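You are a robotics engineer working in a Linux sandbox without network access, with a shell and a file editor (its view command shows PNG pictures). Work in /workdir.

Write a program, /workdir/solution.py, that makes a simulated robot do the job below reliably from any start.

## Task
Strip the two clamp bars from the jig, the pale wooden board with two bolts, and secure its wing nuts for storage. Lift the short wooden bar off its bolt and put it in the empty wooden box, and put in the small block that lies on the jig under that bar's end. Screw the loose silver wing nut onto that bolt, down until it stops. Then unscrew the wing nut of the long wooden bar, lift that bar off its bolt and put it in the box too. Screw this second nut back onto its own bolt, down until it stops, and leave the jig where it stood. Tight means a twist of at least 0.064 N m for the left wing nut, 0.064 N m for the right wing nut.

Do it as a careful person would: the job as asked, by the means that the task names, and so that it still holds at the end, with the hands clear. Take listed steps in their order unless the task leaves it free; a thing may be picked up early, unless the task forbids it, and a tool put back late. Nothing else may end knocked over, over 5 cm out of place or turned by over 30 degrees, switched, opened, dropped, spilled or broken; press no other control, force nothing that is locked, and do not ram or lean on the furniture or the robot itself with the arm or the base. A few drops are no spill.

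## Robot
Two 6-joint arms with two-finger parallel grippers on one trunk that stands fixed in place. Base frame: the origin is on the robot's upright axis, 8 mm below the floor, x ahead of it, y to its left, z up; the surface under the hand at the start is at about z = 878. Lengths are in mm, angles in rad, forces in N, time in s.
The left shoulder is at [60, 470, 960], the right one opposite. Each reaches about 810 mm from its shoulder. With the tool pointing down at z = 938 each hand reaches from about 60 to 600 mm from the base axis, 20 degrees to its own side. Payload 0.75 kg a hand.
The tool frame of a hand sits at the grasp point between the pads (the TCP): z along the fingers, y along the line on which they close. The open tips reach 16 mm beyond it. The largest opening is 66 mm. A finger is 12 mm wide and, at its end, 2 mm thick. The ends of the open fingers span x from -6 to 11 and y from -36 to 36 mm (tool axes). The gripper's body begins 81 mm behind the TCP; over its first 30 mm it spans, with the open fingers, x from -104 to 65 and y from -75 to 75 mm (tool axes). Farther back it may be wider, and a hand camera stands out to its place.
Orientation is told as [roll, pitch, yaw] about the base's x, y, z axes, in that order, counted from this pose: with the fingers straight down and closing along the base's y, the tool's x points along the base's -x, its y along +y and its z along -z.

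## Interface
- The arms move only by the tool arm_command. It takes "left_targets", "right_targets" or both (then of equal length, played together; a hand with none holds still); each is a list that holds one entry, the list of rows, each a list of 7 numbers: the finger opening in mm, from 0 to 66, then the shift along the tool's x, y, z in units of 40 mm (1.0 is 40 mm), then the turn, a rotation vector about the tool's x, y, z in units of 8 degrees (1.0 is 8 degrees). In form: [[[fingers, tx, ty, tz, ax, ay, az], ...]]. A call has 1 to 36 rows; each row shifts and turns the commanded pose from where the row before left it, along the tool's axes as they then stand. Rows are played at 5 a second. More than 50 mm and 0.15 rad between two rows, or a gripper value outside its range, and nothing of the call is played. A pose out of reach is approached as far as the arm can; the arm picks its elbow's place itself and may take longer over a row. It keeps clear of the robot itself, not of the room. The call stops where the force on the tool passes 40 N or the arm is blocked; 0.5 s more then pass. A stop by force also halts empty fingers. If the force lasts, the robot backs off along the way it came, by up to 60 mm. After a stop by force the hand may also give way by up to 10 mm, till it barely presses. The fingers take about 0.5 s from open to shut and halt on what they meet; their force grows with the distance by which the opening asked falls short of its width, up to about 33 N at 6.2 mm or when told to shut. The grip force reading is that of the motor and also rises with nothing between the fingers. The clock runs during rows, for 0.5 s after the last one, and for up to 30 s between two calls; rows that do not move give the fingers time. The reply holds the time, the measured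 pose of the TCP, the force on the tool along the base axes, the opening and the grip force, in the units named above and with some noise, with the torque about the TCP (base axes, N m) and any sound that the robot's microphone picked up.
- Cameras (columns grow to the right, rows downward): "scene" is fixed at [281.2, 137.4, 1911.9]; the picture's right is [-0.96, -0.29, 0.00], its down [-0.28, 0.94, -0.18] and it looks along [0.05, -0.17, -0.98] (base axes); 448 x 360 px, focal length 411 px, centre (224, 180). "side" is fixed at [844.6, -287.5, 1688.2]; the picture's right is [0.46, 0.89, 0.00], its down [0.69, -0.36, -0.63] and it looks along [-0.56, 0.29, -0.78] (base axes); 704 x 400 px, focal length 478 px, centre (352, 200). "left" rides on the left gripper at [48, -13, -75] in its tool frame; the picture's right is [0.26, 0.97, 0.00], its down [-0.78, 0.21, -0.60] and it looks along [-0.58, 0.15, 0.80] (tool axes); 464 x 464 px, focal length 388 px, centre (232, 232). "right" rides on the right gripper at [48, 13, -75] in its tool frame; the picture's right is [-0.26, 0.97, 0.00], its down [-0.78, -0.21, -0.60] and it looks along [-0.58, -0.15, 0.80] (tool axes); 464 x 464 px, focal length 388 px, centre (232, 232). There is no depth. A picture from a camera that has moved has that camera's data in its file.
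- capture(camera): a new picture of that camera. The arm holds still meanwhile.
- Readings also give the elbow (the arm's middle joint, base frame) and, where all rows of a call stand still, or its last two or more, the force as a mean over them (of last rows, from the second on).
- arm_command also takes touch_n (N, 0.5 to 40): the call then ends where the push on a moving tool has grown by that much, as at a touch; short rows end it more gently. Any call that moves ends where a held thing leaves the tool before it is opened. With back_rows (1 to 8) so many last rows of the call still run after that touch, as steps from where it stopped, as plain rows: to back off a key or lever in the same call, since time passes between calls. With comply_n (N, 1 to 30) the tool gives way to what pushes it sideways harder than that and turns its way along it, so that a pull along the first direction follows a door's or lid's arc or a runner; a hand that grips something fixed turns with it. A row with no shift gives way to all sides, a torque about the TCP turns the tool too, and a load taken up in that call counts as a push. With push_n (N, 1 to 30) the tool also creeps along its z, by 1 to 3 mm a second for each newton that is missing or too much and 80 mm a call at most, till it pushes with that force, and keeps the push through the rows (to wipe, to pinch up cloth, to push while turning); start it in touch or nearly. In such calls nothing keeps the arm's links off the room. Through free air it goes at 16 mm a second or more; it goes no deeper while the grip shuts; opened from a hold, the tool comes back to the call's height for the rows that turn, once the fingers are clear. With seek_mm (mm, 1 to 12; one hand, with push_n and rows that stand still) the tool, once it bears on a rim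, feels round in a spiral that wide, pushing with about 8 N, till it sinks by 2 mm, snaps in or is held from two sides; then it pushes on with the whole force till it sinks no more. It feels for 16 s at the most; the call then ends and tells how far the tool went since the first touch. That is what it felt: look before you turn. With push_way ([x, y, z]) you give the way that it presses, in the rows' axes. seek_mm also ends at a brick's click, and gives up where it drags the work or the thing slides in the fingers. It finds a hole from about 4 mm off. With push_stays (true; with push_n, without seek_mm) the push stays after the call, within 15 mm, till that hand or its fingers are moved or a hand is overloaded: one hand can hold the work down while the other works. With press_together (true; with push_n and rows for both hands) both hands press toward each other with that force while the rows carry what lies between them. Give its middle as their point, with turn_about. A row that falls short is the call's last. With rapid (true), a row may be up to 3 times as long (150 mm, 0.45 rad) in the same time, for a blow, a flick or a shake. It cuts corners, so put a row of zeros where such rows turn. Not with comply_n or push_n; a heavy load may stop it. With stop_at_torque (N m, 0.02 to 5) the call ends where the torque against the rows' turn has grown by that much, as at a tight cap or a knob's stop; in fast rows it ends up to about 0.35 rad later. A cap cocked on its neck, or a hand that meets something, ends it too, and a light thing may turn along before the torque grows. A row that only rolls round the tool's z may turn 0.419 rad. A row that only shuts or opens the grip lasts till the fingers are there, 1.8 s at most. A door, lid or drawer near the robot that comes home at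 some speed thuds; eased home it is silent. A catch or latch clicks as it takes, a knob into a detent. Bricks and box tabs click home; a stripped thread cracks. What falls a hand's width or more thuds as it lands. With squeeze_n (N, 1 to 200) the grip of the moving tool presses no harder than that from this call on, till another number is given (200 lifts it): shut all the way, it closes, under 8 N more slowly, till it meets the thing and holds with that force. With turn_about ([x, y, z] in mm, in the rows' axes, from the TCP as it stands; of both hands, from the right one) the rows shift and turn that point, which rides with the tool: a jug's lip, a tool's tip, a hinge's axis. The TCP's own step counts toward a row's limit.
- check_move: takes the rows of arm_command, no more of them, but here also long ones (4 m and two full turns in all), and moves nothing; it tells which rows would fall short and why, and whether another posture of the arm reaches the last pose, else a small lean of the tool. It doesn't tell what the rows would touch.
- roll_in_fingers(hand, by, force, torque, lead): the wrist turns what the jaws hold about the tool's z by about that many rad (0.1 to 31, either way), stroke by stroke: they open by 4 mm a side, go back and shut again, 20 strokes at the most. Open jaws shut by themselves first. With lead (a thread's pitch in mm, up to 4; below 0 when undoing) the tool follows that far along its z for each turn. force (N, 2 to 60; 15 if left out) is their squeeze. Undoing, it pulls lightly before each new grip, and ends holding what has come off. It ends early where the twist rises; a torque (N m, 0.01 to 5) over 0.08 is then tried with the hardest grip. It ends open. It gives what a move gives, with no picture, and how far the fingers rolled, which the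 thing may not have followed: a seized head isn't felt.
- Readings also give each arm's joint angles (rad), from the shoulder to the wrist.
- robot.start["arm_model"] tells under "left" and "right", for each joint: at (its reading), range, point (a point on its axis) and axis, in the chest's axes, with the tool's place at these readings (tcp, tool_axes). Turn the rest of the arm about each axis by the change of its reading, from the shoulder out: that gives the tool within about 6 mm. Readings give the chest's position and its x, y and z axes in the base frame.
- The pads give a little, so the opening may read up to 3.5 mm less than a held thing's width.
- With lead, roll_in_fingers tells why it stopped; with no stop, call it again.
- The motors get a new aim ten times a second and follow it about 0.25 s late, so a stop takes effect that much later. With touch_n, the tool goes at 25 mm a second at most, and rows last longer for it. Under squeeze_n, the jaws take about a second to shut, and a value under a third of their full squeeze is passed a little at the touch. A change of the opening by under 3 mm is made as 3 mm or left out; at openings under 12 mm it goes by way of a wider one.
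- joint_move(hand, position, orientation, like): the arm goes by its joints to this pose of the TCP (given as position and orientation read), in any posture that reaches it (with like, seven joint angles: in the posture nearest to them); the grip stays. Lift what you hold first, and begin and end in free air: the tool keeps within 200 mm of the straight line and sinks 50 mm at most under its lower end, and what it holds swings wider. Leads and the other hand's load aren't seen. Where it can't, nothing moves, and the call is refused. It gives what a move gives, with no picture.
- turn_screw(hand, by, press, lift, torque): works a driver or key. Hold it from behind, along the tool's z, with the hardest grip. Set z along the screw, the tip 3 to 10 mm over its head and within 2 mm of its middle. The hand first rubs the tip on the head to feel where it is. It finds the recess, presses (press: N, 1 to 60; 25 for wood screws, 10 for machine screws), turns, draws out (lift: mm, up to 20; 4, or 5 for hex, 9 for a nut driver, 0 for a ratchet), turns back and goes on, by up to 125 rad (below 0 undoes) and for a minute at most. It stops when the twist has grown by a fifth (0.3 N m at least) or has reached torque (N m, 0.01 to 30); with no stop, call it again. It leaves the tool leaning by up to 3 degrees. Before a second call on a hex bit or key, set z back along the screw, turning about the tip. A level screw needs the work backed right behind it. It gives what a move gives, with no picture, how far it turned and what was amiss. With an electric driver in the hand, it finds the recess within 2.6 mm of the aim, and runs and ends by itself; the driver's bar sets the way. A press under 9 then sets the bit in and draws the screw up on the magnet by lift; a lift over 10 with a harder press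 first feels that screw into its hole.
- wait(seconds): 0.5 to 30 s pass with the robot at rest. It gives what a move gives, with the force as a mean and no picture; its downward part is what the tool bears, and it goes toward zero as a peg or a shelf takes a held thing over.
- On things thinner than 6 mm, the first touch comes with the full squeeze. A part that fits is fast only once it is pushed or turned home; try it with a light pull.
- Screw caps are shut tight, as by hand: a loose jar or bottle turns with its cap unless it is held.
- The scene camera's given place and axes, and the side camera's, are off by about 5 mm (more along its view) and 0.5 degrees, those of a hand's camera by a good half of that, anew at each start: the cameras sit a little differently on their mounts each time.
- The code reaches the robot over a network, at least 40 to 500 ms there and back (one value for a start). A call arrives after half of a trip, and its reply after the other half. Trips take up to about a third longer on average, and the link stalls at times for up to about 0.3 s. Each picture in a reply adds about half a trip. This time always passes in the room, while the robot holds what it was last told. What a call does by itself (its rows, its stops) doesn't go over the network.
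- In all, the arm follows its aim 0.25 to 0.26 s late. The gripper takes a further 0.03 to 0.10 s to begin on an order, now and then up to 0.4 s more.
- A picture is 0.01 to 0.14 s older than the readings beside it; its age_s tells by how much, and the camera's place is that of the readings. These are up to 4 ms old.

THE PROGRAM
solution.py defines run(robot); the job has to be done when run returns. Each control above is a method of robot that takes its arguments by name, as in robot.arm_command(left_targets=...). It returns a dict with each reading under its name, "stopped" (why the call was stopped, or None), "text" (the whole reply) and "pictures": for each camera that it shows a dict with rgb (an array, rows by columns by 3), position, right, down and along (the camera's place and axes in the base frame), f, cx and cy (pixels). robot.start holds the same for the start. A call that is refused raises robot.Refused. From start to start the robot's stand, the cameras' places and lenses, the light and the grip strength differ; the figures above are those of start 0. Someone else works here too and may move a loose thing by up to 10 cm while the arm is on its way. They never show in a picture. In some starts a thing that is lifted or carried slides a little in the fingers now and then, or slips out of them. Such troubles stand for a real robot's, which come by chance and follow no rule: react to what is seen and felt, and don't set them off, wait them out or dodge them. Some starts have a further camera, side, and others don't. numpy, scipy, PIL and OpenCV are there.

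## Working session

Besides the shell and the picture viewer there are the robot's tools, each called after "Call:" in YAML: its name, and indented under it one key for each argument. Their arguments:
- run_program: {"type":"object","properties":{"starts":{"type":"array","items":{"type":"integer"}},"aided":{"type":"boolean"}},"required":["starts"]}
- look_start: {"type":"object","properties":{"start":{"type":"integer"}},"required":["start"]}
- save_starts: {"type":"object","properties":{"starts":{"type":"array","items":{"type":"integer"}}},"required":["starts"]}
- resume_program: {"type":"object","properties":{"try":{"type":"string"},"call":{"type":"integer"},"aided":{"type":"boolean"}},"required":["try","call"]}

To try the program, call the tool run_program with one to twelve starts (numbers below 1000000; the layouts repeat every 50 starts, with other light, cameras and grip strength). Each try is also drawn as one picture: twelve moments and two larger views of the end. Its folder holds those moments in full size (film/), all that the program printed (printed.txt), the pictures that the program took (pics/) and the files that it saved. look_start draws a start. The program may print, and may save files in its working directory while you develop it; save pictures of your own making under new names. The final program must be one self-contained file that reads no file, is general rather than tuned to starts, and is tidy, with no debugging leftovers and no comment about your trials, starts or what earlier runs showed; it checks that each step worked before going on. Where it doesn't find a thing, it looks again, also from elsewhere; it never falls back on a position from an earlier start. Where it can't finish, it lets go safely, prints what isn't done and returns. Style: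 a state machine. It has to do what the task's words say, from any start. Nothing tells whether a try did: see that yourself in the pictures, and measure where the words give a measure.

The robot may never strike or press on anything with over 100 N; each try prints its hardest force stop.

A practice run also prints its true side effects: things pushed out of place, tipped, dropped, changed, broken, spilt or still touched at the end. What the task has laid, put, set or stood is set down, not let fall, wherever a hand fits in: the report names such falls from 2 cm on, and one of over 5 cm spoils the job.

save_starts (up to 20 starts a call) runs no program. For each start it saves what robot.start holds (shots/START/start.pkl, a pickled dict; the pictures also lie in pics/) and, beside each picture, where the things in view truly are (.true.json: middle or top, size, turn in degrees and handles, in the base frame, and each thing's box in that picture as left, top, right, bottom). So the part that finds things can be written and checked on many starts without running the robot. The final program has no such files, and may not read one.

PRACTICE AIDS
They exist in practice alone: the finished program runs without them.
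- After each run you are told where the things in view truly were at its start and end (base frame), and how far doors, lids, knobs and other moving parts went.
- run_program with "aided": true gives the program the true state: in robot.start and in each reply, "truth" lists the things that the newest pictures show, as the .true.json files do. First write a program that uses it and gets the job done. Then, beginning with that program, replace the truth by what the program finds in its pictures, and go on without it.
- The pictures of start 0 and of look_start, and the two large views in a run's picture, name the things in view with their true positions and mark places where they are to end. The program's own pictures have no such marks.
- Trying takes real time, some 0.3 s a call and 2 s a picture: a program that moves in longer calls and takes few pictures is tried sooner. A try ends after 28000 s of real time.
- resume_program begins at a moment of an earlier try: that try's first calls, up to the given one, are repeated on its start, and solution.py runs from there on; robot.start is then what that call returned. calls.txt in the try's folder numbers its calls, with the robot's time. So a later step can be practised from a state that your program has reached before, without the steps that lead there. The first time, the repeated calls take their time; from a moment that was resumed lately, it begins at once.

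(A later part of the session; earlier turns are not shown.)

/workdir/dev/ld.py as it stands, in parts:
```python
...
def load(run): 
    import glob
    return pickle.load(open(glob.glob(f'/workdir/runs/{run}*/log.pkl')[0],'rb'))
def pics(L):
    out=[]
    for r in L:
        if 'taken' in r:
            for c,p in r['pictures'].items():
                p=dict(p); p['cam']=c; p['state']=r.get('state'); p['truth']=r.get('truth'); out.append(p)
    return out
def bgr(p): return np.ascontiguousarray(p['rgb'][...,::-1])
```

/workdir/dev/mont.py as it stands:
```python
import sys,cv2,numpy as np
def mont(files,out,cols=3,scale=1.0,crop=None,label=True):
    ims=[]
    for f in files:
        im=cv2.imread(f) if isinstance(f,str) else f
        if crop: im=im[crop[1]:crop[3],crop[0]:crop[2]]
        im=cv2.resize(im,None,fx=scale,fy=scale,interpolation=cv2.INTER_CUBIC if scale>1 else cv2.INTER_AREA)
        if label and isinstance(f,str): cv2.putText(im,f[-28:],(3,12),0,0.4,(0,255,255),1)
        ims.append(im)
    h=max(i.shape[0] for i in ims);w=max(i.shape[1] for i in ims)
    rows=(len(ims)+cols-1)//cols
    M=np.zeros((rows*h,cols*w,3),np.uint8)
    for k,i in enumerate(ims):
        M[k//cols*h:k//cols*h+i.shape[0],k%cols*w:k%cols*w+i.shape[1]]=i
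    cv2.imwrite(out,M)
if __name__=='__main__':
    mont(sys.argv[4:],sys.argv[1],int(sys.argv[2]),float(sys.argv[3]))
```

View /tmp/a.png

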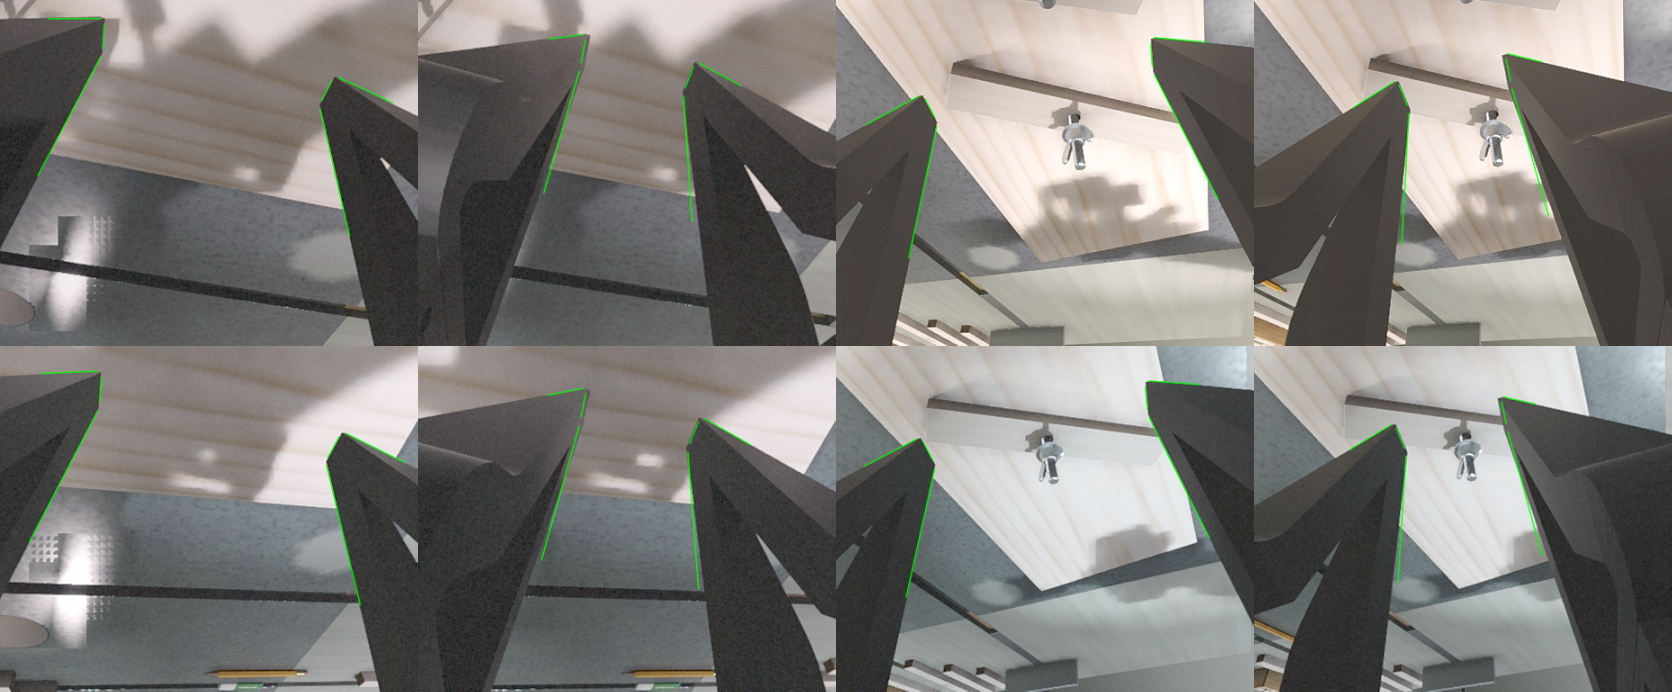

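```bash
cd /workdir; ls; ls dev runs; cat dev/base1.py
```

```text
dev
pics
runs
shots
solution.py
start0
dev:
base0.py
base1.py
e1.py
e2.py
e3.py
e4.py
e5.py
fingers.pkl
kin.py
lag.py
ld.py
m1.py
m2.py
m3.py
mont.py
reach.py
summ.py
vis0.py

runs:
004_start0
005_start18
006_start18
007_start18
008_start11
008_start26
008_start3
008_start35
import numpy as np, pickle, cv2
from scipy.spatial.transform import Rotation as Rot
np.set_printoptions(suppress=True,linewidth=200,precision=2)
R0=np.diag([-1.,1.,-1.])
def rpy2R(o): return Rot.from_euler('xyz',o).as_matrix()@R0
def rot(v): return Rot.from_rotvec(v).as_matrix()
def rvec(R): return Rot.from_matrix(R).as_rotvec()
IDX=[0,1,3,4,5,6]
U=np.radians(8)
LOG=[]
class Arm:
    def __init__(s,robot,side):
        s.r=robot; s.side=side; s.op=66.; st=robot.start
        s.read(st); s.cR=s.R.copy()
        m=MODEL[side]; c=np.array(st['chest position'])
        s.q0=np.array(m['at'])[IDX]; s.P=np.array(m['point'])[IDX]+c; s.A=np.array(m['axis'])[IDX]; s.A/=np.linalg.norm(s.A,axis=1)[:,None]
        s.tcp=np.array(m['tcp'])+c; s.R_0=Rot.from_matrix(np.array(m['tool_axes']).T).as_matrix()
    def fk(s,q):
        R=np.eye(3); t=np.zeros(3); P=[];A=[]
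        for i in range(6):
            p=R@s.P[i]+t; a=R@s.A[i]; P.append(p);A.append(a)
            r=rot(a*(q[i]-s.q0[i])); R=r@R; t=r@(t-p)+p
        x=R@s.tcp+t; P=np.array(P);A=np.array(A)
        return x,R@s.R_0,np.vstack([np.cross(A,x-P).T,A.T])
    def read(s,rep):
        s.rep=rep; k=s.side
        s.p=np.array(rep[k+'_position']); s.R=rpy2R(rep[k+'_orientation'])
        s.f=np.array(rep[k+'_wrist_force']); s.m=np.array(rep[k+'_moment']); s.w=rep[k+'_opening']; s.q=np.array(rep[k+'_joint angles'])[IDX]; s.g=rep[k+'_grasp_force']
        LOG.append(rep)
    def extra(s):
        return [l for l in s.rep['text'].split('\n') if not l.startswith(('left_','right_','chest','t:','left joints','right joints'))]
    def cmd(s,rows,**kw):
        rep=s.r.arm_command(**{s.side+'_targets':[[list(map(float,r)) for r in rows]]},**kw); s.read(rep)
        if s.extra(): print('  !',rep['t'],s.extra(),rep['stopped'])
        return rep
    def shift(s,dp,rv=(0,0,0),op=None,step=30,rstep=.14,still=0,**kw):
        "dp base frame; rv tool frame"
        if op is not None: s.op=op
        dp=np.array(dp,float); rv=np.array(rv,float)
        n=max(1,int(np.ceil(np.linalg.norm(dp)/step)),int(np.ceil(np.linalg.norm(rv)/rstep)))
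        rows=[]; Rc=s.R.copy()
        for i in range(n):
            rows.append([s.op,*(Rc.T@dp/n/40),*(rv/n/U)]); Rc=Rc@rot(rv/n)
        rows+=[[s.op,0,0,0,0,0,0]]*still
        for i in range(0,len(rows),36): rep=s.cmd(rows[i:i+36],**kw)
        return rep
    def roll(s,a,op=None,rate=.41,pre=0,post=0,**kw):
        if op is not None: s.op=op
        n=int(np.ceil(abs(a)/rate)); z=[[s.op,0,0,0,0,0,0]]
        return s.cmd(z*pre+[[s.op,0,0,0,0,0,a/n/U]]*n+z*post,**kw)
    def grip(s,op,**kw):
        s.op=op; return s.cmd([[op,0,0,0,0,0,0]]*2,**kw)
    def go(s,p,R,tol=None,**kw):
        s.shift(p-s.p,rvec(s.R.T@R),**kw)
        if tol: s.settle(p,R,tol)
    def settle(s,p,R,tol,n=6):
        for i in range(n):
            e=np.r_[p-s.p,rvec(R@s.R.T)]
            if np.linalg.norm(e[:2])<tol and abs(e[2])<3*tol and np.linalg.norm(e[3:])<.03: break
            J=s.fk(s.q)[2]; W=np.diag([1,1,.5,30,30,60.])
            free=[0,1,2,3,4,5] if np.linalg.norm(e[3:5])>.02 or np.linalg.norm(e[:3])>10 else [0,2,3,4,5]
            dq=np.linalg.lstsq(W@J[:,free],W@e,rcond=None)[0]; d=J[:,free]@dq
            s.shift(d[:3],s.R.T@d[3:])
        print('settle',i,p-s.p,np.degrees(rvec(R@s.R.T)))
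    def lean(s,p,up,D=585):
        sh=s.P[1]; h=(sh-p)*[1,1,0]; h/=np.linalg.norm(h); ax=np.cross([0,0,1.],h)
        for a in np.radians(np.arange(0,60,.5)):
            u=rot(ax*a)@up
            if np.linalg.norm(p+200*u-sh)<=D: break
        return u
    def yaw(s):
        u=-s.R[:,2]; M=toolR(u,0).T@s.R; y=-np.arctan2(M[1,0],M[0,0])
        g=(s.q[5]-s.q[0])*(1 if s.side=='left' else -1)
        return g+(y-g+np.pi)%(2*np.pi)-np.pi
    def fly(s,p,up,yaw,op=None,step=35,tol=None,**kw):
        if op is not None: s.op=op
        p=np.array(p,float); u0=-s.R[:,2]; y0=s.yaw()
        n=max(1,int(np.ceil(np.linalg.norm(p-s.p)/step)),int(np.ceil(np.hypot(yaw-y0,np.linalg.norm(up-u0))/.135)))
        rows=[]; pp,Rp=s.p,s.R
        for t in np.arange(1,n+1)/n:
            u=u0+(up-u0)*t; Rn=toolR(u/np.linalg.norm(u),y0+(yaw-y0)*t); pn=s.p+(p-s.p)*t
            rows.append([s.op,*(Rp.T@(pn-pp)/40),*(rvec(Rp.T@Rn)/U)]); pp,Rp=pn,Rn
        for i in range(0,len(rows),36): rep=s.cmd(rows[i:i+36],**kw)
        if tol: s.settle(p,Rp,tol)
    def reach(s,p,yaw,up=np.array([0,0,1.]),**kw):
        p=np.array(p,float); s.fly(p,s.lean(p,up),yaw,**kw)
    def cap(s,cam=None):
        rep=s.r.capture(camera=cam or s.side); rep['state']=s.rep; LOG.append(rep); return rep
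def things(rep):
    return {t['name']:t for t in rep['truth'] if 'centre' in t}
def tell(rep,*names):
    T=things(rep); return ' '.join(f"{n[:9]} {T[n]['centre']} y{T[n]['yaw']} t{T[n]['tilt']} {T[n]['size']}" for n in names if n in T)
def dump(): pickle.dump(LOG,open('log.pkl','wb'))
def toolR(n,yaw):
    ax=np.cross([0,0,1.],n); return rot(ax/max(1e-9,np.linalg.norm(ax))*np.arcsin(np.linalg.norm(ax)))@rpy2R([0,0,yaw])
def jigpose(T):
    J=T['small parts jig']
    d=np.array(T['kit box']['centre'])-J['centre']; yaw=np.arctan2(d[1],d[0])-np.arctan2(-330.06,23.41)
    R=Rot.from_euler('xyz',[0,np.radians(-4.6),yaw]).as_matrix()
    return R,np.array(J['centre'])-R@[0,0,18.]
import sys; 
MODEL={'left': {'at': [1.04039, 0.19583, 0.0, 1.10235, 0.0007, 1.85703, 1.04004], 'range': [[-3.05433, 3.05433], [-1.81514, 1.22173], [0.0, 0.0], [0.03491, 3.10669], [-3.05433, 3.05433], [-1.8326, 2.19911], [-3.05433, 3.05433]], 'point': [[60.0, 470.0, -48.1], [60.0, 470.0, 0.0], [60.0, 470.0, 0.0], [119.1, 369.3, 282.7], [216.5, 203.1, 336.5], [265.2, 120.0, 363.5], [264.4, 121.2, 258.7]], 'axis': [[0.0, 0.0, -1.0], [0.8626, 0.5058, 0.0], [0.0, 0.0, 0.0], [0.8626, 0.5058, 0.0], [-0.4871, 0.8308, -0.2693], [0.8627, 0.5057, -0.0006], [0.0074, -0.0114, 0.9999]], 'slides': [False, False, False, False, False, False, False], 'tcp': [263.8, 122.3, 163.7], 'tool_axes': [[-1.0, -0.0002, 0.0066], [-0.0001, 0.9999, 0.0114], [-0.0066, 0.0114, -0.9999]]}, 'right': {'at': [1.04266, 0.21677, 0.0, 1.07076, 0.00262, 1.86506, 1.04249], 'range': [[-3.05433, 3.05433], [-1.81514, 1.22173], [0.0, 0.0], [0.03491, 3.10669], [-3.05433, 3.05433], [-1.8326, 2.19911], [-3.05433, 3.05433]], 'point': [[60.0, -470.0, -48.0], [60.0, -470.0, 0.0], [60.0, -470.0, 0.0], [121.8, -364.1, 280.2], [218.6, -198.2, 336.1], [267.0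, -115.3, 364.1], [266.2, -116.1, 259.3]], 'axis': [[0.0, 0.0, 1.0], [-0.8638, 0.5039, 0.0], [0.0, 0.0, 0.0], [-0.8638, 0.5039, 0.0], [0.4838, 0.8293, 0.2796], [-0.8641, 0.5033, 0.0025], [-0.0077, -0.0082, -0.9999]], 'slides': [False, False, False, False, False, False, False], 'tcp': [265.5, -116.9, 164.3], 'tool_axes': [[-1.0, -0.0001, 0.0069], [-0.0001, 1.0, -0.0082], [-0.0069, -0.0082, -0.9999]]}}
```

```bash
cd /workdir; cat dev/e5.py; cat dev/ld.py; cat dev/vis0.py; cat dev/m2.py; cat dev/m3.py
```

```text
def run(robot):
    T=things(robot.start); LOG.append(robot.start)
    R=Arm(robot,'right'); L=Arm(robot,'left')
    RJ,tJ=jigpose(T); W=lambda *x:RJ@x+tJ
    R.reach([250,-300,1124.],0)
    for p,y in [((-60,20,260),0),((-40,0,200),-.8),((-20,-40,200),-1.5),((-10,-60,150),-1.5),((-10,-34,110),-1.5),((-10,-34,110),-2.6),((-10,-34,110),-3.6),((-10,-34,110),-.4),((-10,-34,110),.7),((-10,-34,110),1.7),((-20,60,170),1.2),((-14,-134,115),0),((-14,-134,115),-1.2),((-14,-134,115),-2.4)]:
        L.reach(W(*p),y); L.cap()
    L.reach(W(0,60,100),0.); 
    for op in (66,44,30,18,66): L.grip(op); L.cap()
    L.reach([250,330,1124.],0)
    for p,y in [((-60,-200,240),0),((-50,-170,200),.8),((-30,-150,170),1.5),((-14,-134,110),1.5),((-14,-134,110),2.6),((-14,-134,110),3.6),((-14,-134,110),.4),((-14,-134,110),-.7),((-14,-134,110),-1.7),((0,-170,110),.9)]:
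        R.reach(W(*p),y); R.cap()
    R.reach(W(-20,-120,120),1.5); 
    for op in (66,44,30,18,66): R.grip(op); R.cap()
    N=np.array(T['right wing nut']['centre']); B=np.array(T['kit box']['centre'])
    for p,y in [(N+[0,0,130],1.),(N+[0,0,130],0),(N+[0,0,70],0),(N+[0,0,45],0),(N+[0,0,45],1.5),(N+[0,0,150],1.5),(B+[-40,0,200],0),(B+[0,0,150],-1.5),(B+[0,0,100],1.5)]:
        R.reach(p,y); R.cap()
    R.reach([250,-300,1124.],0)
    R.cap('scene'); R.cap('side')
    dump()
import pickle,numpy as np,cv2,sys
sys.path.insert(0,'/workdir/dev')
from mont import mont
from scipy.spatial.transform import Rotation as Rot
np.set_printoptions(suppress=True,linewidth=200,precision=3)
def load(run): 
    import glob
    return pickle.load(open(glob.glob(f'/workdir/runs/{run}*/log.pkl')[0],'rb'))
def pics(L):
    out=[]
    for r in L:
        if 'taken' in r:
            for c,p in r['pictures'].items():
                p=dict(p); p['cam']=c; p['state']=r.get('state'); p['truth']=r.get('truth'); out.append(p)
    return out
def bgr(p): return np.ascontiguousarray(p['rgb'][...,::-1])
import numpy as np, cv2, json, pickle
from scipy.spatial.transform import Rotation as Rot
from scipy.ndimage import map_coordinates
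def camR(p): 
    M=np.array([p['right'],p['down'],p['along']]).T
    U,_,V=np.linalg.svd(M); return U@V
def proj(p,X,R=None,c=None):
    R=camR(p) if R is None else R; c=p['position'] if c is None else c
    d=(np.asarray(X,float)-c)@R
    return d[...,:2]/d[...,2:3]*p['f']+[p['cx']-.5,p['cy']-.5]
def truth(s):
    th=json.load(open(f'/workdir/shots/{s%50}/pics/000_scene.true.json'))['things']
    return {t['name']:t for t in th if 'centre' in t}
def start(s): return pickle.load(open(f'/workdir/shots/{s}/start.pkl','rb'))
def logim(p,sig=0.8):
    g=p['rgb'].astype(np.float32)
    return np.log(cv2.GaussianBlur(g.mean(2),(0,0),sig)+12)
def edge_search(L,uv,n,rng,pol):
    s=np.arange(-rng,rng+.01,.5)
    t=np.stack([-n[:,1],n[:,0]],1)
    G=0
    for o in (-1.5,0,1.5):
        P=uv[:,None]+n[:,None]*s[None,:,None]+o*t[:,None]
        f=lambda Q: map_coordinates(L,[Q[...,1],Q[...,0]],order=1,mode='nearest')
        G=G+f(P+n[:,None]*.7)-f(P-n[:,None]*.7)
    G=np.where(np.asarray(pol).reshape(-1,1)==0,abs(G),G*np.asarray(pol).reshape(-1,1))/3
    k=np.clip(G.argmax(1),1,len(s)-2); i=np.arange(len(k))
    a,b,c=G[i,k-1],G[i,k],G[i,k+1]
    off=np.clip(.5*(a-c)/np.minimum(a-2*b+c,-1e-6),-1,1)*.5
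    return s[k]+off,b
import sys; sys.path.insert(0,'dev')
from ld import *; from vis0 import *
from scipy.optimize import least_squares
def jigpose(s):
    T=truth(s); J=T['small parts jig']; tz=T['kit box']['foot_top_z'][0]
    d=np.array(T['kit box']['centre'])-J['centre']; yaw=np.arctan2(d[1],d[0])-np.arctan2(-330.06,23.41)
    R=Rot.from_euler('xyz',[0,np.radians(-4.6),yaw]).as_matrix()
    return R,np.array(J['centre'])-R@[0,0,18.]
def box(c,size,yaw,tilt=0):
    R=Rot.from_euler('xyz',[0,tilt,yaw]).as_matrix(); s=np.array(size)/2
    V=np.array([[i,j,k] for i in(-1,1) for j in(-1,1) for k in(-1,1)])*s
    E=[(a,b) for a in range(8) for b in range(a) if (abs(V[a]-V[b])>0).sum()==1]
    V=V@R.T+c; return [(V[a],V[b]) for a,b in E]
def draw(p,segs,R=None,c=None,sc=1,gamma=.7):
    im=(255*(bgr(p)/255.)**gamma).astype(np.uint8); im=cv2.resize(im,None,fx=sc,fy=sc,interpolation=cv2.INTER_CUBIC)
    for a,b in segs:
        X=np.linspace(a,b,40); Rc=camR(p) if R is None else R; cc=p['position'] if c is None else c
        X=X[((X-cc)@Rc)[:,2]>20]
        if len(X)>1: cv2.polylines(im,[(((proj(p,X,R,c)+.5)*sc-.5)*16).astype(np.int32)],False,(0,255,0),1,cv2.LINE_AA,4)
    return im
if __name__=='__main__':
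    R,t=jigpose(18); T=truth(18)
    for n in T: print(n,R.T@(T[n]['centre']-t))
    segs=box([0,0,-3],[185,356,6],0)[:]+[([-7,-34.5,0],[-7,-34.5,54]),([-14,-134,0],[-14,-134,54])]
    segs=[(R@a+t,R@b+t) for a,b in segs]
    P=pics(load('005'))[35:50:3]+pics(load('006'))[2:7:2]
    mont([draw(p,segs) for p in P],'/tmp/a.png',4,.9)
import sys; sys.path.insert(0,'dev')
from ld import *; from vis0 import *; from kin import *
from scipy.optimize import least_squares
from scipy.sparse import lil_matrix
def nominal(side):
    s=1 if side=='right' else -1
    M=np.array([[-.2565*s,.9665,0],[-.7757,-.205*s,-.5968],[-.577,-.1535*s,.802]]).T
    U,_,V=np.linalg.svd(M); return U@V,np.array([48,13.*s,-75])
D=[]
for s in range(50):
    st=start(s)
    for side in ('left','right'): D.append((f'{s}{side}',side,st['pictures'][side],st[side+'_opening']))
for s in (3,11,26,35):
    P=pics(load(f'008_start{s}/'[:-1]+'/..' if 0 else f'008_start{s}') if s!=3 else pickle.load(open('runs/008_start3/log.pkl','rb')))
    for i in (14,15,16,17,29,30,31,32):
        p=P[i]; D.append((f'{s}{p["cam"]}',p['cam'],p,p['state'][p['cam']+'_opening']))
keys=sorted(set(d[0] for d in D)); 
def lines(m,w):
    x0,x1,sx,dx,dy,y1,zt,y0=m; out=[]
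    for s in(-1,1):
        A=np.array([x0,s*(w/2+y0),16]);B=np.array([x1,s*(w/2+y0),16]); C=np.array([x1,s*(w/2+y1),16])
        out+=[(A+(B-A)*.15,A+(B-A)*.85,8,s),(A+np.array([sx,0,-1])*1.5,A+np.array([sx,0,-1])*45,20,s),(C+np.array([dx,s*dy,-1])*1.5,C+np.array([dx,s*dy,-1])*22,20,s)]
    return out
def samples(m,w):
    X=[];T=[];I=[]
    for a,b,n,s in lines(m,w):
        X.append(np.linspace(a,b,n)); T.append(np.tile((b-a)/np.linalg.norm(b-a),(n,1))); I.append(np.tile([0,s*(w/2+3),5.],(n,1)))
    return np.vstack(X),np.vstack(T),np.vstack(I)
m=np.array([-4.5,5,-.3,.3,.4,1.,16,0]); cams={k:np.zeros(6) for k in keys}
def campose(side,c):
    R,t=nominal(side); return Rot.from_rotvec(c[3:]).as_matrix()@R,t+c[:3]
Ls=[logim(d[2]) for d in D]
def match(d,L,m,c,rng):
    R,t=campose(d[1],c); X,T,I=samples(m,d[3]); p=d[2]
    uv=proj(p,X,R,t); tt=proj(p,X+T*.1,R,t)-uv; n=np.c_[-tt[:,1],tt[:,0]]; n/=np.linalg.norm(n,axis=1)[:,None]
    n*=np.sign(((uv-proj(p,I,R,t))*n).sum(1))[:,None]
    G=cv2.GaussianBlur(p['rgb'].astype(np.float32).mean(2),(0,0),.8)/40
    off,g=edge_search(G if rng<4 else L,uv,n,rng,np.ones(len(uv))); w=np.clip(g/.15-.2,0,1)*((uv>4)&(uv<459)).all(1)
    return uv+n*off[:,None],n,w
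def res(d,mt,m,c):
    R,t=campose(d[1],c); return mt[2]*((proj(d[2],samples(m,d[3])[0],R,t)-mt[0])*mt[1]).sum(1)
for it,rng in enumerate((16,12,8,5,3,3,2,2)):
    M=[match(d,L,m,cams[d[0]],rng) for d,L in zip(D,Ls)]
    def f(x):
        return np.concatenate([res(d,mt,x[:8],x[8:].reshape(-1,6)[keys.index(d[0])]) for d,mt in zip(D,M)]+[(x[8:].reshape(-1,6)/[6,6,6,.012,.012,.012]).ravel()])
    x=np.r_[m,np.concatenate([cams[k] for k in keys])]; n=96
    S=lil_matrix((n*len(D)+6*len(keys),len(x)))
    for i,d in enumerate(D): S[i*n:i*n+n,:8]=1; k=keys.index(d[0]); S[i*n:i*n+n,8+6*k:14+6*k]=1
    for j in range(6*len(keys)): S[n*len(D)+j,8+j]=1
    r=least_squares(f,x,jac_sparsity=S,loss='soft_l1',f_scale=.5,x_scale=np.r_[[1,1,.02,.02,.02,1,1,1],np.tile([1,1,1,.01,.01,.01],len(keys))],max_nfev=12)
    m=r.x[:8]; cams=dict(zip(keys,r.x[8:].reshape(-1,6))); print(rng,m,np.median(abs(r.fun[r.fun!=0])),flush=True)
for side in('left','right'):
    C=np.array([cams[k] for k in keys if side in k]); print(side,C.mean(0),C.std(0))
    G=[]
    for d in D[:100]:
        if d[1]==side:
            st=start(int(d[0][:-len(side)])); R=rpy2R(st[side+'_orientation']); G.append(np.r_[R.T@(d[2]['position']-st[side+'_position'])-nominal(side)[1],Rot.from_matrix(R.T@camR(d[2])@nominal(side)[0].T).as_rotvec(),d[2]['f']])
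    G=np.array(G); print('given',G.mean(0),G.std(0)); C=np.array([cams[d[0]] for d in D[:100] if d[1]==side]); print([np.corrcoef(G[:,i],C[:,i])[0,1].round(2) for i in range(6)])
pickle.dump((m,cams),open('dev/fingers.pkl','wb'))
from m2 import draw
mont([draw(d[2],[(a,b) for a,b,_,_ in lines(m,d[3])],*campose(d[1],cams[d[0]]),gamma=.5)[80:] for d in D[100:116:2]],'/tmp/a.png',4,.9)
```

View /workdir/start0/pics/000_scene.png

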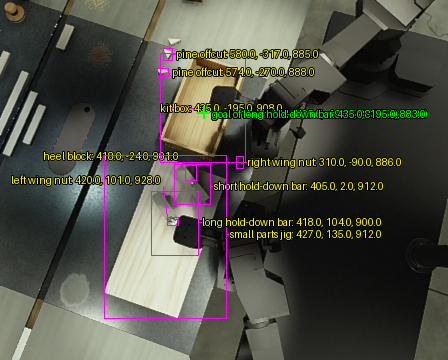

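```bash
cd /workdir; cat dev/mont.py; cat dev/kin.py; cat > /tmp/v.py <<'E'
import sys; sys.path.insert(0,'dev')
from ld import *
P=pics(pickle.load(open('runs/008_start3/log.pkl','rb')))
mont([bgr(P[i]) for i in (0,2,4,8,19,22,25,28,34,37,40,42)],'/tmp/a.png',4,.9)
E
python /tmp/v.py
```

```text
import sys,cv2,numpy as np
def mont(files,out,cols=3,scale=1.0,crop=None,label=True):
    ims=[]
    for f in files:
        im=cv2.imread(f) if isinstance(f,str) else f
        if crop: im=im[crop[1]:crop[3],crop[0]:crop[2]]
        im=cv2.resize(im,None,fx=scale,fy=scale,interpolation=cv2.INTER_CUBIC if scale>1 else cv2.INTER_AREA)
        if label and isinstance(f,str): cv2.putText(im,f[-28:],(3,12),0,0.4,(0,255,255),1)
        ims.append(im)
    h=max(i.shape[0] for i in ims);w=max(i.shape[1] for i in ims)
    rows=(len(ims)+cols-1)//cols
    M=np.zeros((rows*h,cols*w,3),np.uint8)
    for k,i in enumerate(ims):
        M[k//cols*h:k//cols*h+i.shape[0],k%cols*w:k%cols*w+i.shape[1]]=i
    cv2.imwrite(out,M)
if __name__=='__main__':
    mont(sys.argv[4:],sys.argv[1],int(sys.argv[2]),float(sys.argv[3]))
import numpy as np
from scipy.spatial.transform import Rotation as Rot
R0=np.diag([-1.,1.,-1.])
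def rpy2R(o): return Rot.from_euler('xyz',o).as_matrix()@R0
IDX=[0,1,3,4,5,6]
class Kin:
    def __init__(s,start,side):
        m=start['arm_model'][side]; c=np.array(start['chest position'])
        s.q0=np.array(m['at'])[IDX]; s.P=np.array(m['point'])[IDX]+c; s.A=np.array(m['axis'])[IDX]; s.A/=np.linalg.norm(s.A,axis=1)[:,None]
        s.tcp=np.array(m['tcp'])+c; s.R=rpy2R(start[side+'_orientation'])
    def fk(s,q):
        R=np.eye(3); t=np.zeros(3); P=[];A=[]
        for i in range(6):
            p=R@s.P[i]+t; a=R@s.A[i]; P.append(p);A.append(a)
            r=Rot.from_rotvec(a*(q[i]-s.q0[i])).as_matrix(); R=r@R; t=r@(t-p)+p
        x=R@s.tcp+t; P=np.array(P);A=np.array(A)
        J=np.vstack([np.cross(A,x-P).T,A.T])
        return x,R@s.R,J
    def ik(s,p,R,q):
        q=np.array(q,float)
        for _ in range(30):
            x,Rc,J=s.fk(q); e=np.r_[p-x,Rot.from_matrix(R@Rc.T).as_rotvec()]
            dq=np.linalg.solve(J,e); q+=dq*min(1,0.3/max(1e-9,abs(dq).max()))
            if abs(dq).max()<1e-7: break
        return q
```

View /tmp/a.png

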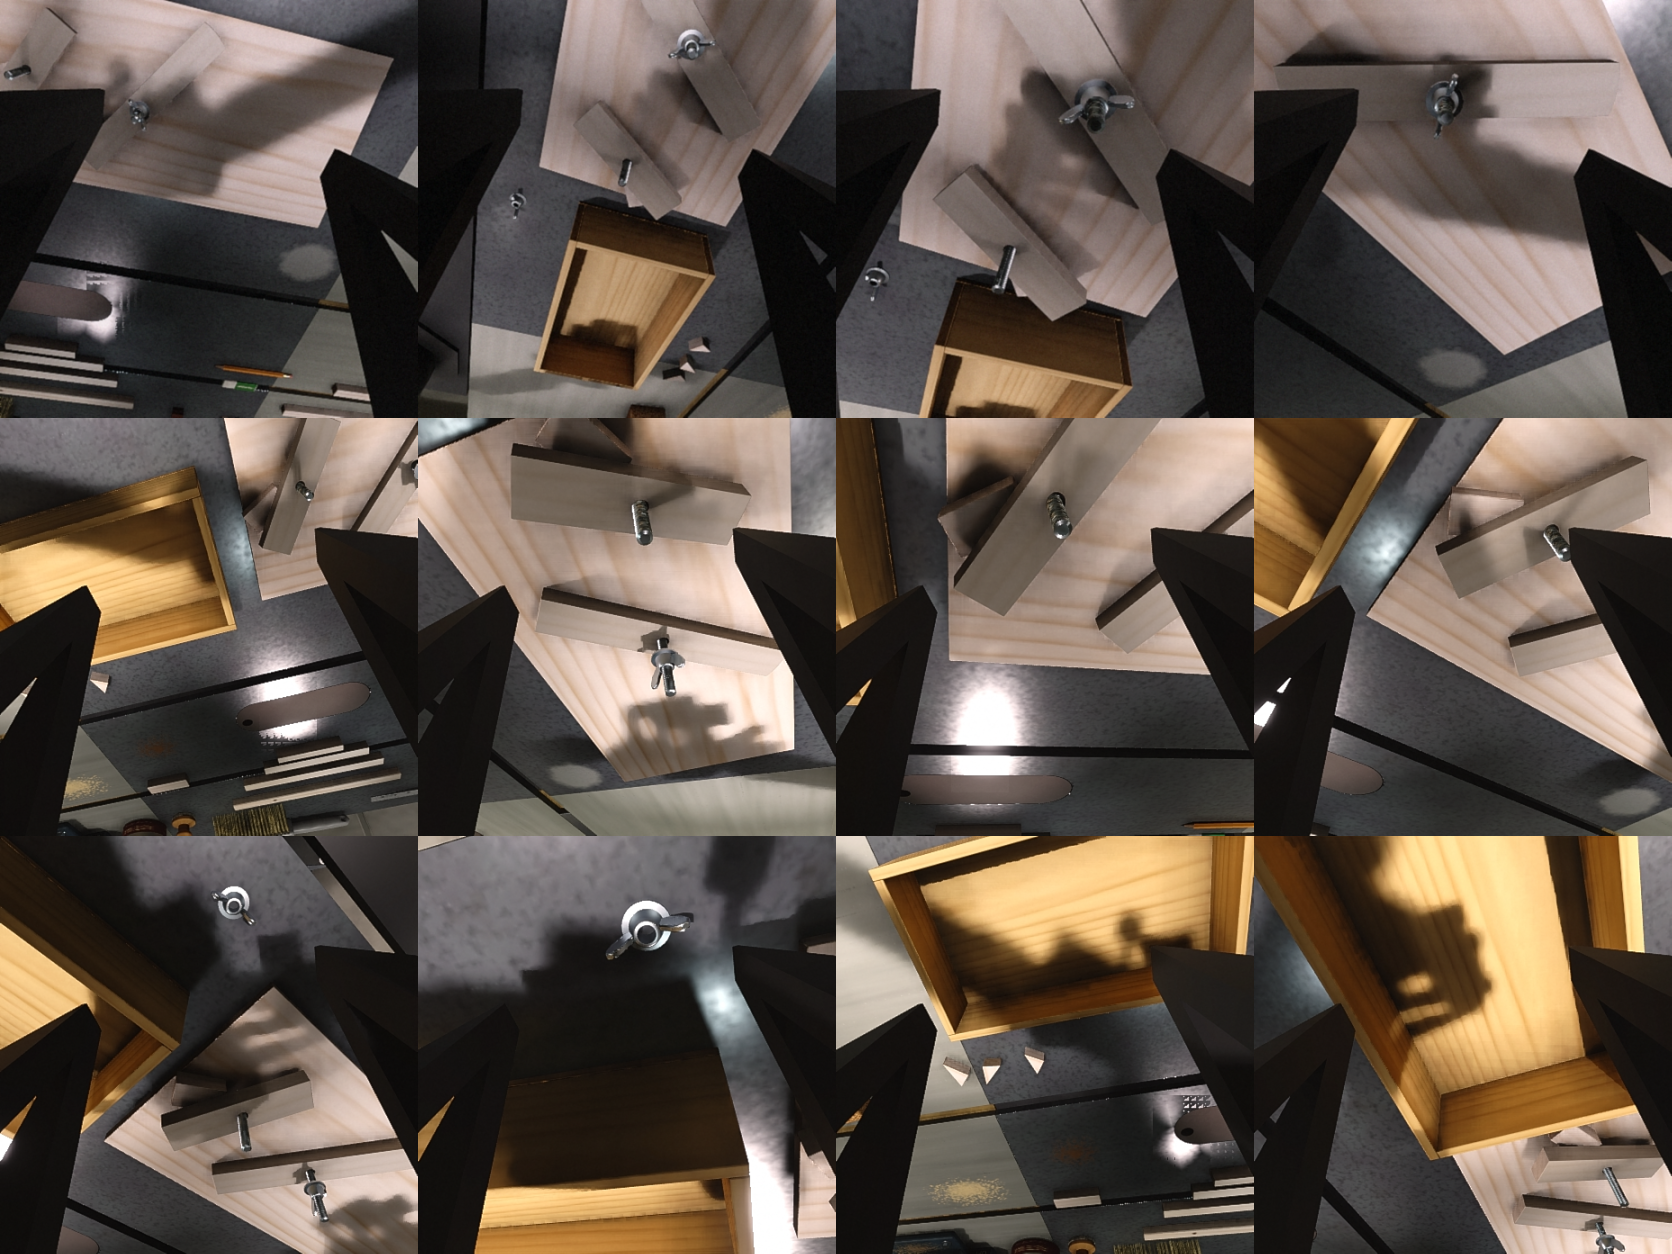

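```bash
cd /workdir; cat > /tmp/v.py <<'E'
import sys; sys.path.insert(0,'dev')
from ld import *
P=pics(pickle.load(open('runs/008_start11/log.pkl','rb')))
g=lambda p:(255*(bgr(p)/255.)**.45).astype(np.uint8)
mont([g(P[i]) for i in (29,30,31)],'/tmp/a.png',3,1.1)
import json
for t in json.load(open('shots/18/pics/000_scene.true.json'))['things']: print({k:v for k,v in t.items() if k!='box'})
E
python /tmp/v.py
```

```text
{'name': 'short hold-down bar', 'centre': [358.0, -45.0, 896.0], 'size': [105.0, 27.0, 12.0], 'yaw': -35.0, 'tilt': 11, 'foot_top_z': [880.0, 913.0]}
{'name': 'kit box', 'top': [385.0, -243.0, 867.0], 'size': [222.0, 122.0], 'yaw': -94.0}
{'name': 'heel block', 'centre': [371.0, -71.0, 885.0], 'size': [36.0, 21.0, 14.0], 'yaw': -63.0, 'tilt': 5, 'foot_top_z': [877.0, 894.0]}
{'name': 'small parts jig', 'centre': [383.0, 88.0, 897.0], 'size': [356.0, 185.0, 72.0], 'yaw': -94.0, 'tilt': 5, 'foot_top_z': [854.0, 940.0]}
{'name': 'long hold-down bar', 'centre': [373.0, 56.0, 884.0], 'size': [172.0, 27.0, 12.0], 'yaw': -40.0, 'tilt': 5, 'foot_top_z': [872.0, 896.0]}
{'name': 'left wing nut', 'centre': [375.0, 54.0, 913.0], 'size': [19.0, 26.0, 16.0], 'yaw': -94.0, 'tilt': 5, 'foot_top_z': [904.0, 922.0]}
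{'name': 'right wing nut', 'centre': [261.0, -135.0, 870.0], 'size': [30.0, 17.0, 16.0], 'yaw': -94.0, 'tilt': 0, 'foot_top_z': [862.0, 878.0]}
{'name': 'kit box', 'centre': [385.0, -243.0, 892.0], 'size': [240.0, 140.0, 60.0], 'yaw': -94.0, 'tilt': 0, 'foot_top_z': [862.0, 922.0]}
{'name': 'pine offcut', 'centre': [526.0, -319.0, 873.0], 'size': [22.0, 20.0, 14.0], 'yaw': 141.0, 'tilt': 90, 'foot_top_z': [862.0, 884.0]}
{'name': 'pine offcut', 'centre': [527.0, -367.0, 869.0], 'size': [26.0, 20.0, 14.0], 'yaw': -13.0, 'tilt': 0, 'foot_top_z': [862.0, 877.0]}
{'name': 'pine offcut', 'centre': [515.0, -412.0, 869.0], 'size': [30.0, 20.0, 14.0], 'yaw': -137.0, 'tilt': 0, 'foot_top_z': [862.0, 877.0]}
```

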